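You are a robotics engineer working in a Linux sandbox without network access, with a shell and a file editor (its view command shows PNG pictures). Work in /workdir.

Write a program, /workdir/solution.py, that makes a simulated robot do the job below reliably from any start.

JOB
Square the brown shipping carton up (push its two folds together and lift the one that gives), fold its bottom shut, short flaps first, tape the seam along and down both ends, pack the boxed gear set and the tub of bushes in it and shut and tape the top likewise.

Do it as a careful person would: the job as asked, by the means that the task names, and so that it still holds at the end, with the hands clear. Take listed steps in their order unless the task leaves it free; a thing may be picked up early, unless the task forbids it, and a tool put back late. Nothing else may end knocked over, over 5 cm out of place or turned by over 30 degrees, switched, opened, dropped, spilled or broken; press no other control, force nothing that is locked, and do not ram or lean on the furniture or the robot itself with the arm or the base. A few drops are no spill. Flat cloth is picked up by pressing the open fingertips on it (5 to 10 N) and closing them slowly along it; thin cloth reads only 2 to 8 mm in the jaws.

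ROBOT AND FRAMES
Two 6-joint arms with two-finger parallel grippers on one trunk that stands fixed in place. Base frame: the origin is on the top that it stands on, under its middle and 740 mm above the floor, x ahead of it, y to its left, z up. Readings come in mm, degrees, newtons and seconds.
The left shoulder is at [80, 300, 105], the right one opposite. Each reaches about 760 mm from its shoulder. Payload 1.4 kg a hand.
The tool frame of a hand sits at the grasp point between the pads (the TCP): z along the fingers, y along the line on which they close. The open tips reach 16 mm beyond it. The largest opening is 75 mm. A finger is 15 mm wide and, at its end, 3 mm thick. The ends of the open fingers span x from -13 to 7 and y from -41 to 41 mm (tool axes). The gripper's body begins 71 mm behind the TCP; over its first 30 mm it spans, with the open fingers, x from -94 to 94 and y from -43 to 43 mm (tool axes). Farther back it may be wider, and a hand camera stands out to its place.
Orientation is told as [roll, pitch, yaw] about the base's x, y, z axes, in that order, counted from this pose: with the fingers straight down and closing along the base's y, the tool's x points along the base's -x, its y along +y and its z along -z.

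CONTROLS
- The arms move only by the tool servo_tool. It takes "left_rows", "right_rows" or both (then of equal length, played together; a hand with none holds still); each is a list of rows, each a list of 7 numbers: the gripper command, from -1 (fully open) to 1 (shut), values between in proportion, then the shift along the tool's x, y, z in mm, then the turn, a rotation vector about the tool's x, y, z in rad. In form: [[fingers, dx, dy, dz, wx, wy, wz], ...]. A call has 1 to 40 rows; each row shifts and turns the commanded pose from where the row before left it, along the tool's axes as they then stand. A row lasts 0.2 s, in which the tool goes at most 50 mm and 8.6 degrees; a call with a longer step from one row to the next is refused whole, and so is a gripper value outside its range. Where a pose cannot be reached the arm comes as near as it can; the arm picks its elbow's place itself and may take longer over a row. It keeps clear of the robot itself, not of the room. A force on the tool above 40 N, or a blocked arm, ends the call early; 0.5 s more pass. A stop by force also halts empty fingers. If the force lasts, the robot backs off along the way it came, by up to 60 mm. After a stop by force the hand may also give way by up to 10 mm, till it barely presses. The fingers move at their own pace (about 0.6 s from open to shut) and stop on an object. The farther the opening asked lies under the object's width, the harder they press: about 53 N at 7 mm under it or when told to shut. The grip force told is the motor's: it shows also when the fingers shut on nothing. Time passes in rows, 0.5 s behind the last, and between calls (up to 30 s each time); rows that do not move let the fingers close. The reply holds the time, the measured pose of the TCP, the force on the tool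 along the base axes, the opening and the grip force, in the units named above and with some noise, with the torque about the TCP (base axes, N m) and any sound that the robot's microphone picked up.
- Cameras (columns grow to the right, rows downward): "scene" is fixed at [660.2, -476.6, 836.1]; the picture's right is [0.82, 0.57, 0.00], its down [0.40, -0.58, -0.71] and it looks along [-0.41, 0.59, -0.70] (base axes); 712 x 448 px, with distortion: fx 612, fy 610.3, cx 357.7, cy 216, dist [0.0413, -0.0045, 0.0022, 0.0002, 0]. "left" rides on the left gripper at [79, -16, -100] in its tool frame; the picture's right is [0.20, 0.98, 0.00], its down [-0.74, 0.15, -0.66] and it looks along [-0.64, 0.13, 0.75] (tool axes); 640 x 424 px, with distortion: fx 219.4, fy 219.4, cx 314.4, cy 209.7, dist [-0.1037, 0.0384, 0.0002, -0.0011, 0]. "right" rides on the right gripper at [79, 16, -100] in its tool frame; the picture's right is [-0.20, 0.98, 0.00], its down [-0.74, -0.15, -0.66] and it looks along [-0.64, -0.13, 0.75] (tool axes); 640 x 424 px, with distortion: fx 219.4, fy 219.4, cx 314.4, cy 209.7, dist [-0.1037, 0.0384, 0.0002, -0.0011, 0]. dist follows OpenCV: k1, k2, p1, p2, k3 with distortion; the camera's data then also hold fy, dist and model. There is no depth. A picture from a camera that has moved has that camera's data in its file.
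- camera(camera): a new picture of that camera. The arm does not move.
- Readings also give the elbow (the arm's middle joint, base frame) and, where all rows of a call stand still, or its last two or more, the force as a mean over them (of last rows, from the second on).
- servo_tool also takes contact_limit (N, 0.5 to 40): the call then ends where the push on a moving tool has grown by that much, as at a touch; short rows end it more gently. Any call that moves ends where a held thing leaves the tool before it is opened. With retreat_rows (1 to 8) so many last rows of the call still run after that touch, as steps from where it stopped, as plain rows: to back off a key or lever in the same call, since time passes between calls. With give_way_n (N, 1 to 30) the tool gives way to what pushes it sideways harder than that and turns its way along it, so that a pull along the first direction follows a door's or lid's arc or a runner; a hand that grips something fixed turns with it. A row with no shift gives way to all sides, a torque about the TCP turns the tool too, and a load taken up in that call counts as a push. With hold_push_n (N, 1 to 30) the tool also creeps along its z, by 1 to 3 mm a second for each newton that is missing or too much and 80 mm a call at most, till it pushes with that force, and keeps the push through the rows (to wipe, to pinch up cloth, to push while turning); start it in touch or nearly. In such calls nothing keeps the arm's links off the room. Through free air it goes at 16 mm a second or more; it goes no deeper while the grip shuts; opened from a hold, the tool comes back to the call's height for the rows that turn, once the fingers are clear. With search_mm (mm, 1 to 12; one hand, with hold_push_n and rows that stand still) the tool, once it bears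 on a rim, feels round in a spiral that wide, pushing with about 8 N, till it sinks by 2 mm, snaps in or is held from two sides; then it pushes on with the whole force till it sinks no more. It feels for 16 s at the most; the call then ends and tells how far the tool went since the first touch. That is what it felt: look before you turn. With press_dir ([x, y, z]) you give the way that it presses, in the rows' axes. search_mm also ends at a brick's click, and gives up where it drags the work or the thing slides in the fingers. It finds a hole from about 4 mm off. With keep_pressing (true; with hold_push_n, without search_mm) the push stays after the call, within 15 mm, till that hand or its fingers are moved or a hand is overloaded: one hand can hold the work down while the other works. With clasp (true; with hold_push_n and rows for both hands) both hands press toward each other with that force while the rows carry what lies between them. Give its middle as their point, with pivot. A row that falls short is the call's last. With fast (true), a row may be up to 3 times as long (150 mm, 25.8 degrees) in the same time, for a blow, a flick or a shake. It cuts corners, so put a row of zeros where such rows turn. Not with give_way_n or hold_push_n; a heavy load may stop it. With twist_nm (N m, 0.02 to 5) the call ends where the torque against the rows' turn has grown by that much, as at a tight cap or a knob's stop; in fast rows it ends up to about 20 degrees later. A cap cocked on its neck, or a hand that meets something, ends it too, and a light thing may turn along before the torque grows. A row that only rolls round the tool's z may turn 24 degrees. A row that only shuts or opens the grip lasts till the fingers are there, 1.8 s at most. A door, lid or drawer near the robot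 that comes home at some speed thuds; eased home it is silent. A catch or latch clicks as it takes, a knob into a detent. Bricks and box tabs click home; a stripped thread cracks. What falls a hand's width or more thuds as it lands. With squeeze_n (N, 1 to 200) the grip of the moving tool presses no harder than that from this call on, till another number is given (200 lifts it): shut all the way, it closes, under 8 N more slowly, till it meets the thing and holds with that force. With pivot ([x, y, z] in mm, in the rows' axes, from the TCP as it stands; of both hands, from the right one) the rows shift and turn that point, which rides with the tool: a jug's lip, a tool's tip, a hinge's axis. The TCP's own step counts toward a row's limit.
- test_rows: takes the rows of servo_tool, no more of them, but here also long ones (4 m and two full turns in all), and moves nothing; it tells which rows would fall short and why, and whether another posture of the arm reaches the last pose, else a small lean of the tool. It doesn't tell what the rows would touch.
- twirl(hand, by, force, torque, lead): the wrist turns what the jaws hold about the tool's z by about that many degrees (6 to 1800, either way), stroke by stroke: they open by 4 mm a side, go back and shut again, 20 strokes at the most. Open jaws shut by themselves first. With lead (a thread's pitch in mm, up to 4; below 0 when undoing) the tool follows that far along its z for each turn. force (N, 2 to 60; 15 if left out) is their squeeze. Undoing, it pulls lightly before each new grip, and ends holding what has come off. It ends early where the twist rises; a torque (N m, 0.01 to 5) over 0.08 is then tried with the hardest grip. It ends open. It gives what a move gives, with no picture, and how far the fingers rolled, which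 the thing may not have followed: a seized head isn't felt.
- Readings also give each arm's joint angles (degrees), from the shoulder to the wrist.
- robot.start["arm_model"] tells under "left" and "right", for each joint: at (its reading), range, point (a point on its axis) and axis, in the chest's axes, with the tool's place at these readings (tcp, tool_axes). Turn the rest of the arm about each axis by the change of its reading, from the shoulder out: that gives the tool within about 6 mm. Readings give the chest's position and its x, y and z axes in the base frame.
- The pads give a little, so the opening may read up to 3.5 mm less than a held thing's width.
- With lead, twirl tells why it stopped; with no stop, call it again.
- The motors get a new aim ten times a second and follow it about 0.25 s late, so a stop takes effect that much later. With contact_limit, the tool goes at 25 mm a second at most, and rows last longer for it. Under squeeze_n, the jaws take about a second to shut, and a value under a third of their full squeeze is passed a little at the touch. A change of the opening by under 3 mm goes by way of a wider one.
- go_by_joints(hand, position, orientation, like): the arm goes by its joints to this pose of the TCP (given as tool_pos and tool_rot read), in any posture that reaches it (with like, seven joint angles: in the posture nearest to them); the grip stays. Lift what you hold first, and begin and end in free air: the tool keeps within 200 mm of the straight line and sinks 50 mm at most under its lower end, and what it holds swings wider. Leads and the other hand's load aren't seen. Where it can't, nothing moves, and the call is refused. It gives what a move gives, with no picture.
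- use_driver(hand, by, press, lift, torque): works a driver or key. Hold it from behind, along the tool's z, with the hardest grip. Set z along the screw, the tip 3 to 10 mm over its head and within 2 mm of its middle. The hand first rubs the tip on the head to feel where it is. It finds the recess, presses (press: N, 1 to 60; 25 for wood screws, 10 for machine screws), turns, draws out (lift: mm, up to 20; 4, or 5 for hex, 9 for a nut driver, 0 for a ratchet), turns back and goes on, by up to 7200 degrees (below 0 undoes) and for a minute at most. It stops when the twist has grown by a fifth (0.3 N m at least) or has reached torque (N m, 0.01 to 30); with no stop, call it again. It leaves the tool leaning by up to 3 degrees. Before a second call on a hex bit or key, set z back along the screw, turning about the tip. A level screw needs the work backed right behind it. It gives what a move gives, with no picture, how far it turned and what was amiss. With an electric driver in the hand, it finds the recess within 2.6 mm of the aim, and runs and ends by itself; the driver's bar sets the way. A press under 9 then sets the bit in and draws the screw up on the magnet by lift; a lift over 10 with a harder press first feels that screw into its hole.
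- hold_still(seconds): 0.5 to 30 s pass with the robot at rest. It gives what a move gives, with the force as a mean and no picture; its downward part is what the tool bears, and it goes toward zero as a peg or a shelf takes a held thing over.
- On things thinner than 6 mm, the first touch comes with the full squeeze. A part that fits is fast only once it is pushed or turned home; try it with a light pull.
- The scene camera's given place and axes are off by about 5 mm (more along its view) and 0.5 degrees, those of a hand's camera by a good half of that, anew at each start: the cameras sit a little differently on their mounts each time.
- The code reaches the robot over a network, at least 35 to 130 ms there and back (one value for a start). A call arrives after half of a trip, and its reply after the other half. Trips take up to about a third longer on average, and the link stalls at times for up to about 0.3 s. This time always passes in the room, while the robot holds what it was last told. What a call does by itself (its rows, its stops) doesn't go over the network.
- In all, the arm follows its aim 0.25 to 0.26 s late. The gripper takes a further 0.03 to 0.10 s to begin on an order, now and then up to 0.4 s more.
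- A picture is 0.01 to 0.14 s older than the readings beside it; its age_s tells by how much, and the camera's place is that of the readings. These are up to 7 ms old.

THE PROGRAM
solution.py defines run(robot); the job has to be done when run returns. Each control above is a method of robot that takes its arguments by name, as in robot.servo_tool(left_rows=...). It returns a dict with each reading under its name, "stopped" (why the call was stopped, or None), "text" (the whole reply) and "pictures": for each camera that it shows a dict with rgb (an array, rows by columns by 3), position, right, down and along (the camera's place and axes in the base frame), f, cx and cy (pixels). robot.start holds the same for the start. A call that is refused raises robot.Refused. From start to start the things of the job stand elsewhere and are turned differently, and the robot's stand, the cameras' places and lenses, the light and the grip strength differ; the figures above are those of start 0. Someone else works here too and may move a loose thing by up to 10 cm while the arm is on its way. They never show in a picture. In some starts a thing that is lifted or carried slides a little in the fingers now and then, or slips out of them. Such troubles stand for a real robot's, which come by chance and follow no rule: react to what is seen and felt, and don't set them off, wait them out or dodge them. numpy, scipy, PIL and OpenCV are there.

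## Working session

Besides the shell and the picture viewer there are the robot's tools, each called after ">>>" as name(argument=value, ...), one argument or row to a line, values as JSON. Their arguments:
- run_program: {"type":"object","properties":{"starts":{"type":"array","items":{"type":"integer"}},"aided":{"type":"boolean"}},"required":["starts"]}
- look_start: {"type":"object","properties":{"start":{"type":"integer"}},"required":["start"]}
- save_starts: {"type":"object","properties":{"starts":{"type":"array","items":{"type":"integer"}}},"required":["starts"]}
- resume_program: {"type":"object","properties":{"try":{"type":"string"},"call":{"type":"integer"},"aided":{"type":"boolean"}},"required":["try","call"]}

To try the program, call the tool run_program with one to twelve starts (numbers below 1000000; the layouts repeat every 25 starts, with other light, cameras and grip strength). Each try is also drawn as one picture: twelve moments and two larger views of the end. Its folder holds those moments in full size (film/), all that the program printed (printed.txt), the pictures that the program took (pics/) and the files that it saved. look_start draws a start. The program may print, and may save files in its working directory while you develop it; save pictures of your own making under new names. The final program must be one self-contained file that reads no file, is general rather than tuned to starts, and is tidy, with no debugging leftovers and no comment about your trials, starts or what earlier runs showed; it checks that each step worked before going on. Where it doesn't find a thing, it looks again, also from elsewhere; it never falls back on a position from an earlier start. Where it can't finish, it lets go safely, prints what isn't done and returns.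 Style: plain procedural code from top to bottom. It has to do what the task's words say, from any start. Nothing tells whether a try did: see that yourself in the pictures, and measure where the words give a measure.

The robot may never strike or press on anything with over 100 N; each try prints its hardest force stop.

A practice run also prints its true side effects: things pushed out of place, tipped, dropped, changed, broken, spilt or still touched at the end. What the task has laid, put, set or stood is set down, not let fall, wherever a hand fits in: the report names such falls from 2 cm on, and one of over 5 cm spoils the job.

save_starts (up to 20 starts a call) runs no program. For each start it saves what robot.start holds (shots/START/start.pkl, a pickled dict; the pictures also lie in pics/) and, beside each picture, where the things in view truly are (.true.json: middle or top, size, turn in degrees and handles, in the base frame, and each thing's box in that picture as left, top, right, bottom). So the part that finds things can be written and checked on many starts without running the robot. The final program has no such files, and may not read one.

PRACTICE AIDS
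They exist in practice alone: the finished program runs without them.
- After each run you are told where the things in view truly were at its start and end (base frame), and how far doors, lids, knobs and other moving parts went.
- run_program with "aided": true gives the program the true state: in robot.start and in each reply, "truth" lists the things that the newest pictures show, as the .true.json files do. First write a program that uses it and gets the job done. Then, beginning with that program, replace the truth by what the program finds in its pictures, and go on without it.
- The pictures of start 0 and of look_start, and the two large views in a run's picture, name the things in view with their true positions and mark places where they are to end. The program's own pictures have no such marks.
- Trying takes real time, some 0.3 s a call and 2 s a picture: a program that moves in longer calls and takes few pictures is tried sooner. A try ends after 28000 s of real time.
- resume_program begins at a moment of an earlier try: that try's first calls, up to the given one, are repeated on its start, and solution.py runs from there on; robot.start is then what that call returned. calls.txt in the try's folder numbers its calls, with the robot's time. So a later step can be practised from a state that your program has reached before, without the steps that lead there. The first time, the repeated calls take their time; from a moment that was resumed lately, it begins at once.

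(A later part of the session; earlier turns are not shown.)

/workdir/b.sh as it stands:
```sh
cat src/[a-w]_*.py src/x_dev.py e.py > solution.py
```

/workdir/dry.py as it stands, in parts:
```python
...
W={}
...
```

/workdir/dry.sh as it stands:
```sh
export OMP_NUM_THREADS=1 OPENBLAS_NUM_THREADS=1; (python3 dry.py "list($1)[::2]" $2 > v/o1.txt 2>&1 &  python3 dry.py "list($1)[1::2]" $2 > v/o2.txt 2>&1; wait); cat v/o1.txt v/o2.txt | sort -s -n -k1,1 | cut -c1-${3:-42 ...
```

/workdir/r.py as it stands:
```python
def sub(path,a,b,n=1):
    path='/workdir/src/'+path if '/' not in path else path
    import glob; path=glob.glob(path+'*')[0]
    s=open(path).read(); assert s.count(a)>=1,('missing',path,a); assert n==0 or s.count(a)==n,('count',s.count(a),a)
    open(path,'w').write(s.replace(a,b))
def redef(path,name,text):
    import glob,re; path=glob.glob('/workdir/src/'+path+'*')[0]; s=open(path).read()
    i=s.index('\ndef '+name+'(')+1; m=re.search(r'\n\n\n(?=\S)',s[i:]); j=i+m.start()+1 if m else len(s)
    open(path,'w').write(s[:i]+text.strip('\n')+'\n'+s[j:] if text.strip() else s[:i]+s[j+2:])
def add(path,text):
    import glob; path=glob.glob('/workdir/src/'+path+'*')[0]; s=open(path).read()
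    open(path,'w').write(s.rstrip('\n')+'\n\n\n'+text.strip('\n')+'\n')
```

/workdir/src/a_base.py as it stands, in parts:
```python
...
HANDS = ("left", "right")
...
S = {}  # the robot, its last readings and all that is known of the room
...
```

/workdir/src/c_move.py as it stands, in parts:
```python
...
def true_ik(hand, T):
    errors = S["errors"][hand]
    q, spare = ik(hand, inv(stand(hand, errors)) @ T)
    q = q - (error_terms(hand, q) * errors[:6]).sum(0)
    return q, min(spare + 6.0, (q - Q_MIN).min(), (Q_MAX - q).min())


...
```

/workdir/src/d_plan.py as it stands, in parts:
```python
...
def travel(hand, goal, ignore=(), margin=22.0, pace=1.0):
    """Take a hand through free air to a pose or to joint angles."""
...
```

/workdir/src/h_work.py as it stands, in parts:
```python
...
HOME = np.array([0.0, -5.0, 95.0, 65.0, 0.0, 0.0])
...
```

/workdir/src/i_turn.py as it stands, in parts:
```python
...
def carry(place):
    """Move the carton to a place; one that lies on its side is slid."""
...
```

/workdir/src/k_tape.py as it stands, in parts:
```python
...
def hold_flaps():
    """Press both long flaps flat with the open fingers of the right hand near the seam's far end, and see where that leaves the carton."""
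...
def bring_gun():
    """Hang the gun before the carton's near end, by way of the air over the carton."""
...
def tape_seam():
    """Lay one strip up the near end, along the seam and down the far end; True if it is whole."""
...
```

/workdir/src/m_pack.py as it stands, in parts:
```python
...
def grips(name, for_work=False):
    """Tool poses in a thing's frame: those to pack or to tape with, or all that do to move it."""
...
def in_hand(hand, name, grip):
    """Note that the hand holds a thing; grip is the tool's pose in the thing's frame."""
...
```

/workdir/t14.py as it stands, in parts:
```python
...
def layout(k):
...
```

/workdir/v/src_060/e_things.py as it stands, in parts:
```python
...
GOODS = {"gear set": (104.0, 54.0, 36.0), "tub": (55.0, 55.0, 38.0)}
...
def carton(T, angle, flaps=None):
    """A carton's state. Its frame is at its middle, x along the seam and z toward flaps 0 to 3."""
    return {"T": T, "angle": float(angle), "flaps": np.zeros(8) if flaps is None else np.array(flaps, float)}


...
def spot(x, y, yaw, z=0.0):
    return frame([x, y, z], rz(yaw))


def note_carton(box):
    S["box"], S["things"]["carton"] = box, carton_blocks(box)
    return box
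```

```bash
cd /workdir && cat > t42.py <<'E'
from dry import *
import dry
def flag(kind,v,lim): W[kind]=min(W.get(kind,99),round(v))
dry.flag=flag
th=lib.through
def through_(paths,*a,**o):
    for h,p in paths.items(): flag('sp'+h[0],min(true_ik(h,T)[1] for T in p),0)
    th(paths,*a,**o)
lib.through=through_
def say_(*a):
    if a[0]=='easiest': print('',a[1][0],a[2],end='')
lib.say=say_; lib.fit_carton=lambda v,b,s:(b,.9); lib.fit_shut=lambda v,b:(b,.9); lib.see_grip=lambda h,v:True; lib.watch=lambda *a,**k:0
lib.travel=lambda h,g,**k:(flag('sp'+h[0],true_ik(h,g)[1],0),S['aim'].update({h:true_ik(h,g)[0]}),S['told'].update({h:true_ik(h,g)[0]})) if np.ndim(g)==2 else (S['aim'].update({h:g}),S['told'].update({h:g}))
for k,places in ((22,[(201,135,50),(201,150,50),(201,160,50),(203,150,44),(203,160,44),(205,160,38),(203,150,56)]),(9,[(250,90,40),(250,100,40),(257,95,40)])):
  for p in places:
    for z,fl in ((123,[90,90,52,52,0,0,0,0]),(52,[90,90,52,52,90,90,90,90])):
        layout(k); S['stage']=0
        for n in GOODS: S['things'].pop(n)
        print(k,p,z,end=''); W.clear()
        try:
            note_carton(carton(spot(p[0],100,p[2],z),90,fl)); carry(spot(*p)); W.clear()
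            for h in HANDS: lib.travel(h,HOME)
            in_hand('left','gun',grips('gun',True)[0]); S['jaws']['left']=22.; bring_gun(); hold_flaps(); tape_seam()
        except Trouble as e: print(' FAIL',e,end='')
        print(' ',' '.join(f'{n}={v}' for n,v in sorted(W.items()) if v<30))
E
python3 t42.py
```

```text
22 (201, 135, 50) 123 l 28 r 26 r 24  polel=4 spl=12 spr=15
22 (201, 135, 50) 52 l 28 r 26 r 23  polel=0 spl=12 spr=27
22 (201, 150, 50) 123 l 25 r 23 r 24  polel=15 spl=10 spr=12
22 (201, 150, 50) 52 l 28 r 23 r 23  polel=13 spl=10 spr=24
22 (201, 160, 50) 123 l 25 r 20 r 24  polel=22 spl=8 spr=5
22 (201, 160, 50) 52 l 28 r 20 r 23  polel=22 spl=8 spr=16
22 (203, 150, 44) 123 l 27 r 13 r 24  polel=24 spl=10 spr=11
22 (203, 150, 44) 52 l 27 r 13 r 23  polel=23 spl=10 spr=28
22 (203, 160, 44) 123 l 25 r 12 r 24  spl=8 spr=12
22 (203, 160, 44) 52 l 25 r 12 r 23  spl=8 spr=23
22 (205, 160, 38) 123 l 24 r 8 r 23  spl=8 spr=10
22 (205, 160, 38) 52 l 25 r 6 r 23  leafl=16 spl=8 spr=29
22 (203, 150, 56) 123 l 25 r 25 r 24  arms=22 polel=0 spl=10 spr=2
22 (203, 150, 56) 52 l 29 r 31 r 23  arms=23 polel=-2 spl=10 spr=15
9 (250, 90, 40) 123 l 27 r 32 r 23  arms=29 polel=6 spl=23 spr=13
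9 (250, 90, 40) 52 l 36 r 31 r 23  polel=10 spl=23
9 (250, 100, 40) 123 l 27 r 32 r 23  polel=7 spl=22 spr=16
9 (250, 100, 40) 52 l 36 r 32 r 23  polel=18 spl=22
9 (257, 95, 40) 123 l 27 r 32 r 23  arms=29 polel=7 spl=23 spr=15
9 (257, 95, 40) 52 l 36 r 32 r 23  arms=29 polel=19 spl=23
```

```bash
cd /workdir && python3 -c "
from r import *
sub('p_','spot(250 - 49 * t, 90 + 45 * t, 40 + 10 * t)','spot(250 - 48 * t, 92 + 54 * t, 40 + 7 * t)')
"; sh b.sh; sh dry.sh "(22,17,9,5)" 3; cat e.py s.sh
```

```text
5 t 31  4:bring_gun:polel=-6 9:bring_gun:polel=0 9:tape_near_end:polel=-1
9 t 15  
17 t 22  
22 t 35  
def trial(robot): steps(robot)
# s.sh RUN : summary of all starts of a run
for d in $(ls -d runs/$1_start* | sort -t t -k3 -n); do echo "== $d $(grep MARK $d/out.txt | awk '{printf "%s:%s ",$2,$4}') $(grep real $d/out.txt)"
awk '/^MARK/{m=$2} /^EXC|^  !|^  F|ANCHOR|WATCHDOG|came down/{print "  [" m+0 "]" $0}' $d/out.txt | sed 's/attempt:[0-9]* > //; s/:[0-9]* >/ >/g; s/  */ /g' | cut -c1-${2:-170} | head -${3:-9}; done
```

>>> run_program(
  starts=[30,31,32,34,35,36,37,38,39,42,47,48],
  aided=true,
)

```text
start 30: the program ran to its end; ended at 2 s after 2 calls; force stops 0; side effects: none; picture: runs/088_start30/film.png
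truly, at the start (base frame, mm): brown shipping carton middle [153.0, -117.0, 2.0], turned -109.0 degrees; boxed gear set middle [87.0, 91.0, 18.0], turned 99.0 degrees; brown shipping carton inside top [114.0, -103.0, 79.0], turned -109.0 degrees; tub of bushes middle [185.0, 147.0, 19.0], turned 144.0 degrees; brown shipping carton back top flap middle [187.0, -286.0, 11.0], turned to 0.0 degrees (shut 90.0, open 0.0); carton leaflet middle [447.0, -184.0, 133.0], turned -92.0 degrees; brown shipping carton front top flap middle [235.0, -144.0, 2.0], turned to 0.0 degrees (shut 90.0, open 0.0); brown shipping carton left top flap middle [241.0, -115.0, 8.0], turned to 0.0 degrees (shut 90.0, open 0.0); brown shipping carton back wall middle [105.0, -259.0, 11.0], turned to 178.0 degrees (shut 90.0, open 0.0); red tape gun middle [254.0, -521.0, 29.0], turned -8.0 degrees; brown shipping carton left wall middle [163.0, -88.0, 8.0], turned to 2.0 degrees (shut 90.0, open 0.0); brown shipping carton back bottom flap middle [24.0, -231.0, 11.0], turned to 0.0 degrees (shut 90.0, open 0.0); brown shipping carton front bottom flap middle [72.0, -89.0, 2.0], turned to 0.0 degrees (shut 90.0, open 0.0); brown shipping carton left bottom flap middle [85.0, -62.0, 8.0], turned to 0.0 degrees (shut 90.0, open 0.0); blue motor lead middle [149.0, 520.0, 3.0]
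truly, at the end (base frame, mm): brown shipping carton middle [153.0, -117.0, 2.0], turned -109.0 degrees; boxed gear set middle [87.0, 91.0, 18.0], turned 99.0 degrees; brown shipping carton inside top [114.0, -103.0, 79.0], turned -109.0 degrees; tub of bushes middle [185.0, 147.0, 19.0], turned 144.0 degrees; brown shipping carton back top flap middle [187.0, -286.0, 11.0], turned to 0.0 degrees (shut 90.0, open 0.0); carton leaflet middle [447.0, -184.0, 133.0], turned -92.0 degrees; brown shipping carton front top flap middle [235.0, -144.0, 2.0], turned to 0.0 degrees (shut 90.0, open 0.0); brown shipping carton left top flap middle [241.0, -115.0, 8.0], turned to 0.0 degrees (shut 90.0, open 0.0); brown shipping carton back wall middle [105.0, -259.0, 11.0], turned to 178.0 degrees (shut 90.0, open 0.0); red tape gun middle [254.0, -521.0, 29.0], turned -8.0 degrees; brown shipping carton left wall middle [163.0, -88.0, 8.0], turned to 2.0 degrees (shut 90.0, open 0.0); brown shipping carton back bottom flap middle [24.0, -231.0, 11.0], turned to 0.0 degrees (shut 90.0, open 0.0); brown shipping carton front bottom flap middle [72.0, -89.0, 2.0], turned to 0.0 degrees (shut 90.0, open 0.0); brown shipping carton left bottom flap middle [85.0, -62.0, 8.0], turned to 0.0 degrees (shut 90.0, open 0.0); blue motor lead middle [149.0, 520.0, 3.0]
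truly, parts that move: brown shipping carton back top flap turns from 90 (shut) to 0 (open) degrees: 0 at the start, 0 to 0 on the way, 0 at the end; brown shipping carton front top flap turns from 90 (shut) to 0 (open) degrees: 0 at the start, 0 to 0 on the way, 0 at the end; brown shipping carton left top flap turns from 90 (shut) to 0 (open) degrees: 0 at the start, 0 to 0 on the way, 0 at the end; brown shipping carton back wall turns from 90 (shut) to 0 (open) degrees: 178 at the start, 178 to 178 on the way, 178 at the end; brown shipping carton left wall turns from 90 (shut) to 0 (open) degrees: 2 at the start, 2 to 2 on the way, 2 at the end; brown shipping carton back bottom flap turns from 90 (shut) to 0 (open) degrees: 0 at the start, 0 to 0 on the way, 0 at the end; brown shipping carton front bottom flap turns from 90 (shut) to 0 (open) degrees: 0 at the start, 0 to 0 on the way, 0 at the end; brown shipping carton left bottom flap turns from 90 (shut) to 0 (open) degrees: 0 at the start, 0 to 0 on the way, 0 at the end

start 31: the program ran to its end; ended at 2 s after 2 calls; force stops 0; side effects: none; picture: runs/088_start31/film.png
truly, at the start (base frame, mm): brown shipping carton middle [136.0, -100.0, 2.0], turned -101.0 degrees; boxed gear set middle [175.0, 201.0, 18.0], turned -137.0 degrees; brown shipping carton inside top [95.0, -91.0, 79.0], turned -101.0 degrees; tub of bushes middle [144.0, 93.0, 19.0], turned 86.0 degrees; brown shipping carton back top flap middle [191.0, -264.0, 11.0], turned to 0.0 degrees (shut 90.0, open 0.0); red tape gun middle [224.0, -470.0, 29.0], turned 11.0 degrees; brown shipping carton front top flap middle [221.0, -117.0, 2.0], turned to 0.0 degrees (shut 90.0, open 0.0); brown shipping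 carton back wall middle [107.0, -247.0, 11.0], turned to 178.0 degrees (shut 90.0, open 0.0); carton leaflet middle [464.0, -108.0, 133.0], turned -100.0 degrees; brown shipping carton left top flap middle [223.0, -86.0, 8.0], turned to 0.0 degrees (shut 90.0, open 0.0); brown shipping carton left wall middle [142.0, -70.0, 8.0], turned to 2.0 degrees (shut 90.0, open 0.0); brown shipping carton back bottom flap middle [22.0, -230.0, 11.0], turned to 0.0 degrees (shut 90.0, open 0.0); brown shipping carton front bottom flap middle [51.0, -83.0, 2.0], turned to 0.0 degrees (shut 90.0, open 0.0); blue motor lead middle [149.0, 520.0, 3.0]; brown shipping carton left bottom flap middle [61.0, -54.0, 8.0], turned to 0.0 degrees (shut 90.0, open 0.0)
truly, at the end (base frame, mm): brown shipping carton middle [136.0, -100.0, 2.0], turned -101.0 degrees; boxed gear set middle [175.0, 201.0, 18.0], turned -137.0 degrees; brown shipping carton inside top [95.0, -91.0, 79.0], turned -101.0 degrees; tub of bushes middle [144.0, 93.0, 19.0], turned 86.0 degrees; brown shipping carton back top flap middle [191.0, -264.0, 11.0], turned to 0.0 degrees (shut 90.0, open 0.0); red tape gun middle [224.0, -470.0, 29.0], turned 11.0 degrees; brown shipping carton front top flap middle [221.0, -117.0, 2.0], turned to 0.0 degrees (shut 90.0, open 0.0); brown shipping carton back wall middle [107.0, -247.0, 11.0], turned to 178.0 degrees (shut 90.0, open 0.0); carton leaflet middle [464.0, -108.0, 133.0], turned -100.0 degrees; brown shipping carton left top flap middle [223.0, -86.0, 8.0], turned to 0.0 degrees (shut 90.0, open 0.0); brown shipping carton left wall middle [142.0, -70.0, 8.0], turned to 2.0 degrees (shut 90.0, open 0.0); brown shipping carton back bottom flap middle [22.0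, -230.0, 11.0], turned to 0.0 degrees (shut 90.0, open 0.0); brown shipping carton front bottom flap middle [51.0, -83.0, 2.0], turned to 0.0 degrees (shut 90.0, open 0.0); blue motor lead middle [149.0, 520.0, 3.0]; brown shipping carton left bottom flap middle [61.0, -54.0, 8.0], turned to 0.0 degrees (shut 90.0, open 0.0)
truly, parts that move: brown shipping carton back top flap turns from 90 (shut) to 0 (open) degrees: 0 at the start, 0 to 0 on the way, 0 at the end; brown shipping carton front top flap turns from 90 (shut) to 0 (open) degrees: 0 at the start, 0 to 0 on the way, 0 at the end; brown shipping carton back wall turns from 90 (shut) to 0 (open) degrees: 178 at the start, 178 to 178 on the way, 178 at the end; brown shipping carton left top flap turns from 90 (shut) to 0 (open) degrees: 0 at the start, 0 to 0 on the way, 0 at the end; brown shipping carton left wall turns from 90 (shut) to 0 (open) degrees: 2 at the start, 2 to 2 on the way, 2 at the end; brown shipping carton back bottom flap turns from 90 (shut) to 0 (open) degrees: 0 at the start, 0 to 0 on the way, 0 at the end; brown shipping carton front bottom flap turns from 90 (shut) to 0 (open) degrees: 0 at the start, 0 to 0 on the way, 0 at the end; brown shipping carton left bottom flap turns from 90 (shut) to 0 (open) degrees: 0 at the start, 0 to 0 on the way, 0 at the end

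start 32: the program ran to its end; ended at 2 s after 2 calls; force stops 0; side effects: none; picture: runs/088_start32/film.png
truly, at the start (base frame, mm): brown shipping carton middle [215.0, 140.0, 2.0], turned 90.0 degrees; boxed gear set middle [338.0, -114.0, 18.0], turned 129.0 degrees; brown shipping carton inside top [257.0, 140.0, 79.0], turned 90.0 degrees; tub of bushes middle [132.0, -4.0, 19.0], turned -172.0 degrees; brown shipping carton back bottom flap middle [301.0, 290.0, 11.0], turned to 0.0 degrees (shut 90.0, open 0.0); blue plug middle [325.0, -444.0, 7.0], turned -90.0 degrees; brown shipping carton back wall middle [215.0, 290.0, 11.0], turned to 178.0 degrees (shut 90.0, open 0.0); brown shipping carton front bottom flap middle [301.0, 140.0, 2.0], turned to 0.0 degrees (shut 90.0, open 0.0); brown shipping carton left bottom flap middle [297.0, 110.0, 8.0], turned to 0.0 degrees (shut 90.0, open 0.0); blue plug middle [325.0, -496.0, 7.0], turned -90.0 degrees; brown shipping carton left wall middle [215.0, 110.0, 8.0], turned to 2.0 degrees (shut 90.0, open 0.0); brown shipping carton back top flap middle [129.0, 290.0, 11.0], turned to 0.0 degrees (shut 90.0, open 0.0); blue motor lead middle [201.0, -470.0, 3.0]; brown shipping carton front top flap middle [129.0, 140.0, 2.0], turned to 0.0 degrees (shut 90.0, open 0.0); brown shipping carton left top flap middle [133.0, 110.0, 8.0], turned to 0.0 degrees (shut 90.0, open 0.0); red tape gun middle [186.0, 541.0, 29.0], turned -170.0 degrees
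truly, at the end (base frame, mm): brown shipping carton middle [215.0, 140.0, 2.0], turned 90.0 degrees; boxed gear set middle [338.0, -114.0, 18.0], turned 129.0 degrees; brown shipping carton inside top [257.0, 140.0, 79.0], turned 90.0 degrees; tub of bushes middle [132.0, -4.0, 19.0], turned -172.0 degrees; brown shipping carton back bottom flap middle [301.0, 290.0, 11.0], turned to 0.0 degrees (shut 90.0, open 0.0); blue plug middle [325.0, -444.0, 7.0], turned -90.0 degrees; brown shipping carton back wall middle [215.0, 290.0, 11.0], turned to 178.0 degrees (shut 90.0, open 0.0); brown shipping carton front bottom flap middle [301.0, 140.0, 2.0], turned to 0.0 degrees (shut 90.0, open 0.0); brown shipping carton left bottom flap middle [297.0, 110.0, 8.0], turned to 0.0 degrees (shut 90.0, open 0.0); blue plug middle [325.0, -496.0, 7.0], turned -90.0 degrees; brown shipping carton left wall middle [215.0, 110.0, 8.0], turned to 2.0 degrees (shut 90.0, open 0.0); brown shipping carton back top flap middle [129.0, 290.0, 11.0], turned to 0.0 degrees (shut 90.0, open 0.0); blue motor lead middle [201.0, -470.0, 3.0]; brown shipping carton front top flap middle [129.0, 140.0, 2.0], turned to 0.0 degrees (shut 90.0, open 0.0); brown shipping carton left top flap middle [133.0, 110.0, 8.0], turned to 0.0 degrees (shut 90.0, open 0.0); red tape gun middle [186.0, 541.0, 29.0], turned -170.0 degrees
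truly, parts that move: brown shipping carton back bottom flap turns from 90 (shut) to 0 (open) degrees: 0 at the start, 0 to 0 on the way, 0 at the end; brown shipping carton back wall turns from 90 (shut) to 0 (open) degrees: 178 at the start, 178 to 178 on the way, 178 at the end; brown shipping carton front bottom flap turns from 90 (shut) to 0 (open) degrees: 0 at the start, 0 to 0 on the way, 0 at the end; brown shipping carton left bottom flap turns from 90 (shut) to 0 (open) degrees: 0 at the start, 0 to 0 on the way, 0 at the end; brown shipping carton left wall turns from 90 (shut) to 0 (open) degrees: 2 at the start, 2 to 2 on the way, 2 at the end; brown shipping carton back top flap turns from 90 (shut) to 0 (open) degrees: 0 at the start, 0 to 0 on the way, 0 at the end; brown shipping carton front top flap turns from 90 (shut) to 0 (open) degrees: 0 at the start, 0 to 0 on the way, 0 at the end; brown shipping carton left top flap turns from 90 (shut) to 0 (open) degrees: 0 at the start, 0 to 0 on the way, 0 at the end

start 34: the program ran to its end; ended at 2 s after 2 calls; force stops 0; side effects: none; picture: runs/088_start34/film.png
truly, at the start (base frame, mm): brown shipping carton middle [215.0, 140.0, 2.0], turned 90.0 degrees; boxed gear set middle [346.0, -104.0, 18.0], turned 88.0 degrees; brown shipping carton inside top [257.0, 140.0, 79.0], turned 90.0 degrees; tub of bushes middle [132.0, -51.0, 19.0], turned 80.0 degrees; brown shipping carton back bottom flap middle [301.0, 290.0, 11.0], turned to 0.0 degrees (shut 90.0, open 0.0); blue plug middle [325.0, -444.0, 7.0], turned -90.0 degrees; brown shipping carton back wall middle [215.0, 290.0, 11.0], turned to 178.0 degrees (shut 90.0, open 0.0); brown shipping carton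 front bottom flap middle [301.0, 140.0, 2.0], turned to 0.0 degrees (shut 90.0, open 0.0); brown shipping carton left bottom flap middle [297.0, 110.0, 8.0], turned to 0.0 degrees (shut 90.0, open 0.0); blue plug middle [325.0, -496.0, 7.0], turned -90.0 degrees; brown shipping carton left wall middle [215.0, 110.0, 8.0], turned to 2.0 degrees (shut 90.0, open 0.0); brown shipping carton back top flap middle [129.0, 290.0, 11.0], turned to 0.0 degrees (shut 90.0, open 0.0); blue motor lead middle [201.0, -470.0, 3.0]; brown shipping carton front top flap middle [129.0, 140.0, 2.0], turned to 0.0 degrees (shut 90.0, open 0.0); brown shipping carton left top flap middle [133.0, 110.0, 8.0], turned to 0.0 degrees (shut 90.0, open 0.0); red tape gun middle [186.0, 541.0, 29.0], turned -170.0 degrees
truly, at the end (base frame, mm): brown shipping carton middle [215.0, 140.0, 2.0], turned 90.0 degrees; boxed gear set middle [346.0, -104.0, 18.0], turned 88.0 degrees; brown shipping carton inside top [257.0, 140.0, 79.0], turned 90.0 degrees; tub of bushes middle [132.0, -51.0, 19.0], turned 80.0 degrees; brown shipping carton back bottom flap middle [301.0, 290.0, 11.0], turned to 0.0 degrees (shut 90.0, open 0.0); blue plug middle [325.0, -444.0, 7.0], turned -90.0 degrees; brown shipping carton back wall middle [215.0, 290.0, 11.0], turned to 178.0 degrees (shut 90.0, open 0.0); brown shipping carton front bottom flap middle [301.0, 140.0, 2.0], turned to 0.0 degrees (shut 90.0, open 0.0); brown shipping carton left bottom flap middle [297.0, 110.0, 8.0], turned to 0.0 degrees (shut 90.0, open 0.0); blue plug middle [325.0, -496.0, 7.0], turned -90.0 degrees; brown shipping carton left wall middle [215.0, 110.0, 8.0], turned to 2.0 degrees (shut 90.0, open 0.0); brown shipping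 carton back top flap middle [129.0, 290.0, 11.0], turned to 0.0 degrees (shut 90.0, open 0.0); blue motor lead middle [201.0, -470.0, 3.0]; brown shipping carton front top flap middle [129.0, 140.0, 2.0], turned to 0.0 degrees (shut 90.0, open 0.0); brown shipping carton left top flap middle [133.0, 110.0, 8.0], turned to 0.0 degrees (shut 90.0, open 0.0); red tape gun middle [186.0, 541.0, 29.0], turned -170.0 degrees
truly, parts that move: brown shipping carton back bottom flap turns from 90 (shut) to 0 (open) degrees: 0 at the start, 0 to 0 on the way, 0 at the end; brown shipping carton back wall turns from 90 (shut) to 0 (open) degrees: 178 at the start, 178 to 178 on the way, 178 at the end; brown shipping carton front bottom flap turns from 90 (shut) to 0 (open) degrees: 0 at the start, 0 to 0 on the way, 0 at the end; brown shipping carton left bottom flap turns from 90 (shut) to 0 (open) degrees: 0 at the start, 0 to 0 on the way, 0 at the end; brown shipping carton left wall turns from 90 (shut) to 0 (open) degrees: 2 at the start, 2 to 2 on the way, 2 at the end; brown shipping carton back top flap turns from 90 (shut) to 0 (open) degrees: 0 at the start, 0 to 0 on the way, 0 at the end; brown shipping carton front top flap turns from 90 (shut) to 0 (open) degrees: 0 at the start, 0 to 0 on the way, 0 at the end; brown shipping carton left top flap turns from 90 (shut) to 0 (open) degrees: 0 at the start, 0 to 0 on the way, 0 at the end

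start 35: the program ran to its end; ended at 2 s after 2 calls; force stops 0; side effects: none; picture: runs/088_start35/film.png
truly, at the start (base frame, mm): boxed gear set middle [175.0, -82.0, 18.0], turned -66.0 degrees; brown shipping carton inside top [249.0, 111.0, 79.0], turned 89.0 degrees; tub of bushes middle [173.0, -189.0, 19.0], turned 161.0 degrees; brown shipping carton back bottom flap middle [297.0, 260.0, 11.0], turned to 0.0 degrees (shut 90.0, open 0.0); blue plug middle [325.0, -444.0, 7.0], turned -90.0 degrees; brown shipping carton back wall middle [211.0, 262.0, 11.0], turned to 178.0 degrees (shut 90.0, open 0.0); brown shipping carton front bottom flap middle [294.0, 110.0, 2.0], turned to 0.0 degrees (shut 90.0, open 0.0); blue plug middle [325.0, -496.0, 7.0], turned -90.0 degrees; brown shipping carton left bottom flap middle [289.0, 80.0, 8.0], turned to 0.0 degrees (shut 90.0, open 0.0); blue motor lead middle [201.0, -470.0, 3.0]; brown shipping carton back top flap middle [125.0, 264.0, 11.0], turned to 0.0 degrees (shut 90.0, open 0.0); brown shipping carton left wall middle [206.0, 82.0, 8.0], turned to 2.0 degrees (shut 90.0, open 0.0); red tape gun middle [186.0, 541.0, 29.0], turned -170.0 degrees; brown shipping carton front top flap middle [121.0, 114.0, 2.0], turned to 0.0 degrees (shut 90.0, open 0.0); brown shipping carton left top flap middle [124.0, 84.0, 8.0], turned to 0.0 degrees (shut 90.0, open 0.0)
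truly, at the end (base frame, mm): boxed gear set middle [175.0, -82.0, 18.0], turned -66.0 degrees; brown shipping carton inside top [249.0, 111.0, 79.0], turned 89.0 degrees; tub of bushes middle [173.0, -189.0, 19.0], turned 161.0 degrees; brown shipping carton back bottom flap middle [297.0, 260.0, 11.0], turned to 0.0 degrees (shut 90.0, open 0.0); blue plug middle [325.0, -444.0, 7.0], turned -90.0 degrees; brown shipping carton back wall middle [211.0, 262.0, 11.0], turned to 178.0 degrees (shut 90.0, open 0.0); brown shipping carton front bottom flap middle [294.0, 110.0, 2.0], turned to 0.0 degrees (shut 90.0, open 0.0); blue plug middle [325.0, -496.0, 7.0], turned -90.0 degrees; brown shipping carton left bottom flap middle [289.0, 80.0, 8.0], turned to 0.0 degrees (shut 90.0, open 0.0); blue motor lead middle [201.0, -470.0, 3.0]; brown shipping carton back top flap middle [125.0, 264.0, 11.0], turned to 0.0 degrees (shut 90.0, open 0.0); brown shipping carton left wall middle [206.0, 82.0, 8.0], turned to 2.0 degrees (shut 90.0, open 0.0); red tape gun middle [186.0, 541.0, 29.0], turned -170.0 degrees; brown shipping carton front top flap middle [121.0, 114.0, 2.0], turned to 0.0 degrees (shut 90.0, open 0.0); brown shipping carton left top flap middle [124.0, 84.0, 8.0], turned to 0.0 degrees (shut 90.0, open 0.0)
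truly, parts that move: brown shipping carton back bottom flap turns from 90 (shut) to 0 (open) degrees: 0 at the start, 0 to 0 on the way, 0 at the end; brown shipping carton back wall turns from 90 (shut) to 0 (open) degrees: 178 at the start, 178 to 178 on the way, 178 at the end; brown shipping carton front bottom flap turns from 90 (shut) to 0 (open) degrees: 0 at the start, 0 to 0 on the way, 0 at the end; brown shipping carton left bottom flap turns from 90 (shut) to 0 (open) degrees: 0 at the start, 0 to 0 on the way, 0 at the end; brown shipping carton back top flap turns from 90 (shut) to 0 (open) degrees: 0 at the start, 0 to 0 on the way, 0 at the end; brown shipping carton left wall turns from 90 (shut) to 0 (open) degrees: 2 at the start, 2 to 2 on the way, 2 at the end; brown shipping carton front top flap turns from 90 (shut) to 0 (open) degrees: 0 at the start, 0 to 0 on the way, 0 at the end; brown shipping carton left top flap turns from 90 (shut) to 0 (open) degrees: 0 at the start, 0 to 0 on the way, 0 at the end

start 36: the program ran to its end; ended at 2 s after 2 calls; force stops 0; side effects: none; picture: runs/088_start36/film.png
truly, at the start (base frame, mm): brown shipping carton middle [215.0, 140.0, 2.0], turned 90.0 degrees; boxed gear set middle [336.0, -91.0, 18.0], turned -10.0 degrees; brown shipping carton inside top [257.0, 140.0, 79.0], turned 90.0 degrees; tub of bushes middle [318.0, -173.0, 19.0], turned 11.0 degrees; brown shipping carton back bottom flap middle [301.0, 290.0, 11.0], turned to 0.0 degrees (shut 90.0, open 0.0); blue plug middle [325.0, -444.0, 7.0], turned -90.0 degrees; brown shipping carton back wall middle [215.0, 290.0, 11.0], turned to 178.0 degrees (shut 90.0, open 0.0); brown shipping carton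 front bottom flap middle [301.0, 140.0, 2.0], turned to 0.0 degrees (shut 90.0, open 0.0); brown shipping carton left bottom flap middle [297.0, 110.0, 8.0], turned to 0.0 degrees (shut 90.0, open 0.0); blue plug middle [325.0, -496.0, 7.0], turned -90.0 degrees; brown shipping carton left wall middle [215.0, 110.0, 8.0], turned to 2.0 degrees (shut 90.0, open 0.0); brown shipping carton back top flap middle [129.0, 290.0, 11.0], turned to 0.0 degrees (shut 90.0, open 0.0); blue motor lead middle [201.0, -470.0, 3.0]; brown shipping carton front top flap middle [129.0, 140.0, 2.0], turned to 0.0 degrees (shut 90.0, open 0.0); brown shipping carton left top flap middle [133.0, 110.0, 8.0], turned to 0.0 degrees (shut 90.0, open 0.0); red tape gun middle [186.0, 541.0, 29.0], turned -170.0 degrees
truly, at the end (base frame, mm): brown shipping carton middle [215.0, 140.0, 2.0], turned 90.0 degrees; boxed gear set middle [336.0, -91.0, 18.0], turned -10.0 degrees; brown shipping carton inside top [257.0, 140.0, 79.0], turned 90.0 degrees; tub of bushes middle [318.0, -173.0, 19.0], turned 11.0 degrees; brown shipping carton back bottom flap middle [301.0, 290.0, 11.0], turned to 0.0 degrees (shut 90.0, open 0.0); blue plug middle [325.0, -444.0, 7.0], turned -90.0 degrees; brown shipping carton back wall middle [215.0, 290.0, 11.0], turned to 178.0 degrees (shut 90.0, open 0.0); brown shipping carton front bottom flap middle [301.0, 140.0, 2.0], turned to 0.0 degrees (shut 90.0, open 0.0); brown shipping carton left bottom flap middle [297.0, 110.0, 8.0], turned to 0.0 degrees (shut 90.0, open 0.0); blue plug middle [325.0, -496.0, 7.0], turned -90.0 degrees; brown shipping carton left wall middle [215.0, 110.0, 8.0], turned to 2.0 degrees (shut 90.0, open 0.0); brown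 shipping carton back top flap middle [129.0, 290.0, 11.0], turned to 0.0 degrees (shut 90.0, open 0.0); blue motor lead middle [201.0, -470.0, 3.0]; brown shipping carton front top flap middle [129.0, 140.0, 2.0], turned to 0.0 degrees (shut 90.0, open 0.0); brown shipping carton left top flap middle [133.0, 110.0, 8.0], turned to 0.0 degrees (shut 90.0, open 0.0); red tape gun middle [186.0, 541.0, 29.0], turned -170.0 degrees
truly, parts that move: brown shipping carton back bottom flap turns from 90 (shut) to 0 (open) degrees: 0 at the start, 0 to 0 on the way, 0 at the end; brown shipping carton back wall turns from 90 (shut) to 0 (open) degrees: 178 at the start, 178 to 178 on the way, 178 at the end; brown shipping carton front bottom flap turns from 90 (shut) to 0 (open) degrees: 0 at the start, 0 to 0 on the way, 0 at the end; brown shipping carton left bottom flap turns from 90 (shut) to 0 (open) degrees: 0 at the start, 0 to 0 on the way, 0 at the end; brown shipping carton left wall turns from 90 (shut) to 0 (open) degrees: 2 at the start, 2 to 2 on the way, 2 at the end; brown shipping carton back top flap turns from 90 (shut) to 0 (open) degrees: 0 at the start, 0 to 0 on the way, 0 at the end; brown shipping carton front top flap turns from 90 (shut) to 0 (open) degrees: 0 at the start, 0 to 0 on the way, 0 at the end; brown shipping carton left top flap turns from 90 (shut) to 0 (open) degrees: 0 at the start, 0 to 0 on the way, 0 at the end

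start 37: the program ran to its end; ended at 2 s after 2 calls; force stops 0; side effects: none; picture: runs/088_start37/film.png
truly, at the start (base frame, mm): boxed gear set middle [111.0, 97.0, 18.0], turned 78.0 degrees; brown shipping carton inside top [82.0, -107.0, 79.0], turned -90.0 degrees; tub of bushes middle [216.0, 163.0, 19.0], turned -137.0 degrees; brown shipping carton back top flap middle [211.0, -256.0, 11.0], turned to 0.0 degrees (shut 90.0, open 0.0); brown shipping carton right top flap middle [208.0, -286.0, 4.0], turned to -0.0 degrees (shut 90.0, open 0.0); carton leaflet middle [502.0, -91.0, 133.0], turned -93.0 degrees; brown shipping carton front top flap middle [210.0, -106.0, 2.0], turned to 0.0 degrees (shut 90.0, open 0.0); red tape gun middle [152.0, -465.0, 29.0], turned -4.0 degrees; brown shipping carton back wall middle [125.0, -257.0, 11.0], turned to 178.0 degrees (shut 90.0, open 0.0); brown shipping carton right wall middle [125.0, -287.0, 4.0], turned to 2.0 degrees (shut 90.0, open 0.0); brown shipping carton left top flap middle [206.0, -76.0, 8.0], turned to 0.0 degrees (shut 90.0, open 0.0); blue motor lead middle [149.0, 520.0, 3.0]; brown shipping carton left wall middle [124.0, -77.0, 8.0], turned to 2.0 degrees (shut 90.0, open 0.0); brown shipping carton right bottom flap middle [43.0, -287.0, 4.0], turned to -0.0 degrees (shut 90.0, open 0.0); brown shipping carton back bottom flap middle [39.0, -257.0, 11.0], turned to 0.0 degrees (shut 90.0, open 0.0); brown shipping carton front bottom flap middle [38.0, -107.0, 2.0], turned to 0.0 degrees (shut 90.0, open 0.0)
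truly, at the end (base frame, mm): boxed gear set middle [111.0, 97.0, 18.0], turned 78.0 degrees; brown shipping carton inside top [82.0, -107.0, 79.0], turned -90.0 degrees; tub of bushes middle [216.0, 163.0, 19.0], turned -137.0 degrees; brown shipping carton back top flap middle [211.0, -256.0, 11.0], turned to 0.0 degrees (shut 90.0, open 0.0); brown shipping carton right top flap middle [208.0, -286.0, 4.0], turned to -0.0 degrees (shut 90.0, open 0.0); carton leaflet middle [502.0, -91.0, 133.0], turned -93.0 degrees; brown shipping carton front top flap middle [210.0, -106.0, 2.0], turned to 0.0 degrees (shut 90.0, open 0.0); red tape gun middle [152.0, -465.0, 29.0], turned -4.0 degrees; brown shipping carton back wall middle [125.0, -257.0, 11.0], turned to 178.0 degrees (shut 90.0, open 0.0); brown shipping carton right wall middle [125.0, -287.0, 4.0], turned to 2.0 degrees (shut 90.0, open 0.0); brown shipping carton left top flap middle [206.0, -76.0, 8.0], turned to 0.0 degrees (shut 90.0, open 0.0); blue motor lead middle [149.0, 520.0, 3.0]; brown shipping carton left wall middle [124.0, -77.0, 8.0], turned to 2.0 degrees (shut 90.0, open 0.0); brown shipping carton right bottom flap middle [43.0, -287.0, 4.0], turned to -0.0 degrees (shut 90.0, open 0.0); brown shipping carton back bottom flap middle [39.0, -257.0, 11.0], turned to 0.0 degrees (shut 90.0, open 0.0); brown shipping carton front bottom flap middle [38.0, -107.0, 2.0], turned to 0.0 degrees (shut 90.0, open 0.0)
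truly, parts that move: brown shipping carton back top flap turns from 90 (shut) to 0 (open) degrees: 0 at the start, 0 to 0 on the way, 0 at the end; brown shipping carton right top flap turns from 90 (shut) to 0 (open) degrees: -0 at the start, -0 to -0 on the way, -0 at the end; brown shipping carton front top flap turns from 90 (shut) to 0 (open) degrees: 0 at the start, 0 to 0 on the way, 0 at the end; brown shipping carton back wall turns from 90 (shut) to 0 (open) degrees: 178 at the start, 178 to 178 on the way, 178 at the end; brown shipping carton right wall turns from 90 (shut) to 0 (open) degrees: 2 at the start, 2 to 2 on the way, 2 at the end; brown shipping carton left top flap turns from 90 (shut) to 0 (open) degrees: 0 at the start, 0 to 0 on the way, 0 at the end; brown shipping carton left wall turns from 90 (shut) to 0 (open) degrees: 2 at the start, 2 to 2 on the way, 2 at the end; brown shipping carton right bottom flap turns from 90 (shut) to 0 (open) degrees: -0 at the start, -0 to -0 on the way, -0 at the end

start 38: the program ran to its end; ended at 2 s after 2 calls; force stops 0; side effects: none; picture: runs/088_start38/film.png
truly, at the start (base frame, mm): brown shipping carton middle [215.0, 140.0, 2.0], turned 90.0 degrees; boxed gear set middle [325.0, -148.0, 18.0], turned 94.0 degrees; brown shipping carton inside top [257.0, 140.0, 79.0], turned 90.0 degrees; tub of bushes middle [247.0, -28.0, 19.0], turned -104.0 degrees; brown shipping carton back bottom flap middle [301.0, 290.0, 11.0], turned to 0.0 degrees (shut 90.0, open 0.0); blue plug middle [325.0, -444.0, 7.0], turned -90.0 degrees; brown shipping carton back wall middle [215.0, 290.0, 11.0], turned to 178.0 degrees (shut 90.0, open 0.0); brown shipping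 carton front bottom flap middle [301.0, 140.0, 2.0], turned to 0.0 degrees (shut 90.0, open 0.0); brown shipping carton left bottom flap middle [297.0, 110.0, 8.0], turned to 0.0 degrees (shut 90.0, open 0.0); blue plug middle [325.0, -496.0, 7.0], turned -90.0 degrees; brown shipping carton left wall middle [215.0, 110.0, 8.0], turned to 2.0 degrees (shut 90.0, open 0.0); brown shipping carton back top flap middle [129.0, 290.0, 11.0], turned to 0.0 degrees (shut 90.0, open 0.0); blue motor lead middle [201.0, -470.0, 3.0]; brown shipping carton front top flap middle [129.0, 140.0, 2.0], turned to 0.0 degrees (shut 90.0, open 0.0); brown shipping carton left top flap middle [133.0, 110.0, 8.0], turned to 0.0 degrees (shut 90.0, open 0.0); red tape gun middle [186.0, 541.0, 29.0], turned -170.0 degrees
truly, at the end (base frame, mm): brown shipping carton middle [215.0, 140.0, 2.0], turned 90.0 degrees; boxed gear set middle [325.0, -148.0, 18.0], turned 94.0 degrees; brown shipping carton inside top [257.0, 140.0, 79.0], turned 90.0 degrees; tub of bushes middle [247.0, -28.0, 19.0], turned -104.0 degrees; brown shipping carton back bottom flap middle [301.0, 290.0, 11.0], turned to 0.0 degrees (shut 90.0, open 0.0); blue plug middle [325.0, -444.0, 7.0], turned -90.0 degrees; brown shipping carton back wall middle [215.0, 290.0, 11.0], turned to 178.0 degrees (shut 90.0, open 0.0); brown shipping carton front bottom flap middle [301.0, 140.0, 2.0], turned to 0.0 degrees (shut 90.0, open 0.0); brown shipping carton left bottom flap middle [297.0, 110.0, 8.0], turned to 0.0 degrees (shut 90.0, open 0.0); blue plug middle [325.0, -496.0, 7.0], turned -90.0 degrees; brown shipping carton left wall middle [215.0, 110.0, 8.0], turned to 2.0 degrees (shut 90.0, open 0.0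); brown shipping carton back top flap middle [129.0, 290.0, 11.0], turned to 0.0 degrees (shut 90.0, open 0.0); blue motor lead middle [201.0, -470.0, 3.0]; brown shipping carton front top flap middle [129.0, 140.0, 2.0], turned to 0.0 degrees (shut 90.0, open 0.0); brown shipping carton left top flap middle [133.0, 110.0, 8.0], turned to 0.0 degrees (shut 90.0, open 0.0); red tape gun middle [186.0, 541.0, 29.0], turned -170.0 degrees
truly, parts that move: brown shipping carton back bottom flap turns from 90 (shut) to 0 (open) degrees: 0 at the start, 0 to 0 on the way, 0 at the end; brown shipping carton back wall turns from 90 (shut) to 0 (open) degrees: 178 at the start, 178 to 178 on the way, 178 at the end; brown shipping carton front bottom flap turns from 90 (shut) to 0 (open) degrees: 0 at the start, 0 to 0 on the way, 0 at the end; brown shipping carton left bottom flap turns from 90 (shut) to 0 (open) degrees: 0 at the start, 0 to 0 on the way, 0 at the end; brown shipping carton left wall turns from 90 (shut) to 0 (open) degrees: 2 at the start, 2 to 2 on the way, 2 at the end; brown shipping carton back top flap turns from 90 (shut) to 0 (open) degrees: 0 at the start, 0 to 0 on the way, 0 at the end; brown shipping carton front top flap turns from 90 (shut) to 0 (open) degrees: 0 at the start, 0 to 0 on the way, 0 at the end; brown shipping carton left top flap turns from 90 (shut) to 0 (open) degrees: 0 at the start, 0 to 0 on the way, 0 at the end

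start 39: the program ran to its end; ended at 2 s after 2 calls; force stops 0; side effects: none; picture: runs/088_start39/film.png
truly, at the start (base frame, mm): boxed gear set middle [292.0, -169.0, 18.0], turned 140.0 degrees; brown shipping carton inside top [207.0, 90.0, 79.0], turned 90.0 degrees; tub of bushes middle [83.0, -92.0, 19.0], turned 27.0 degrees; brown shipping carton back bottom flap middle [251.0, 240.0, 11.0], turned to 0.0 degrees (shut 90.0, open 0.0); brown shipping carton right bottom flap middle [247.0, 270.0, 4.0], turned to -0.0 degrees (shut 90.0, open 0.0); brown shipping carton right wall middle [165.0, 270.0, 4.0], turned to 2.0 degrees (shut 90.0, open 0.0); brown shipping carton back wall middle [165.0, 240.0, 11.0], turned to 178.0 degrees (shut 90.0, open 0.0); blue plug middle [275.0, -494.0, 7.0], turned -90.0 degrees; brown shipping carton front bottom flap middle [251.0, 90.0, 2.0], turned to 0.0 degrees (shut 90.0, open 0.0); brown shipping carton left bottom flap middle [247.0, 60.0, 8.0], turned to 0.0 degrees (shut 90.0, open 0.0); blue plug middle [275.0, -546.0, 7.0], turned -90.0 degrees; brown shipping carton right top flap middle [83.0, 270.0, 4.0], turned to -0.0 degrees (shut 90.0, open 0.0); brown shipping carton back top flap middle [79.0, 240.0, 11.0], turned to 0.0 degrees (shut 90.0, open 0.0); brown shipping carton left wall middle [165.0, 60.0, 8.0], turned to 2.0 degrees (shut 90.0, open 0.0); red tape gun middle [136.0, 491.0, 29.0], turned -170.0 degrees; blue motor lead middle [151.0, -520.0, 3.0]
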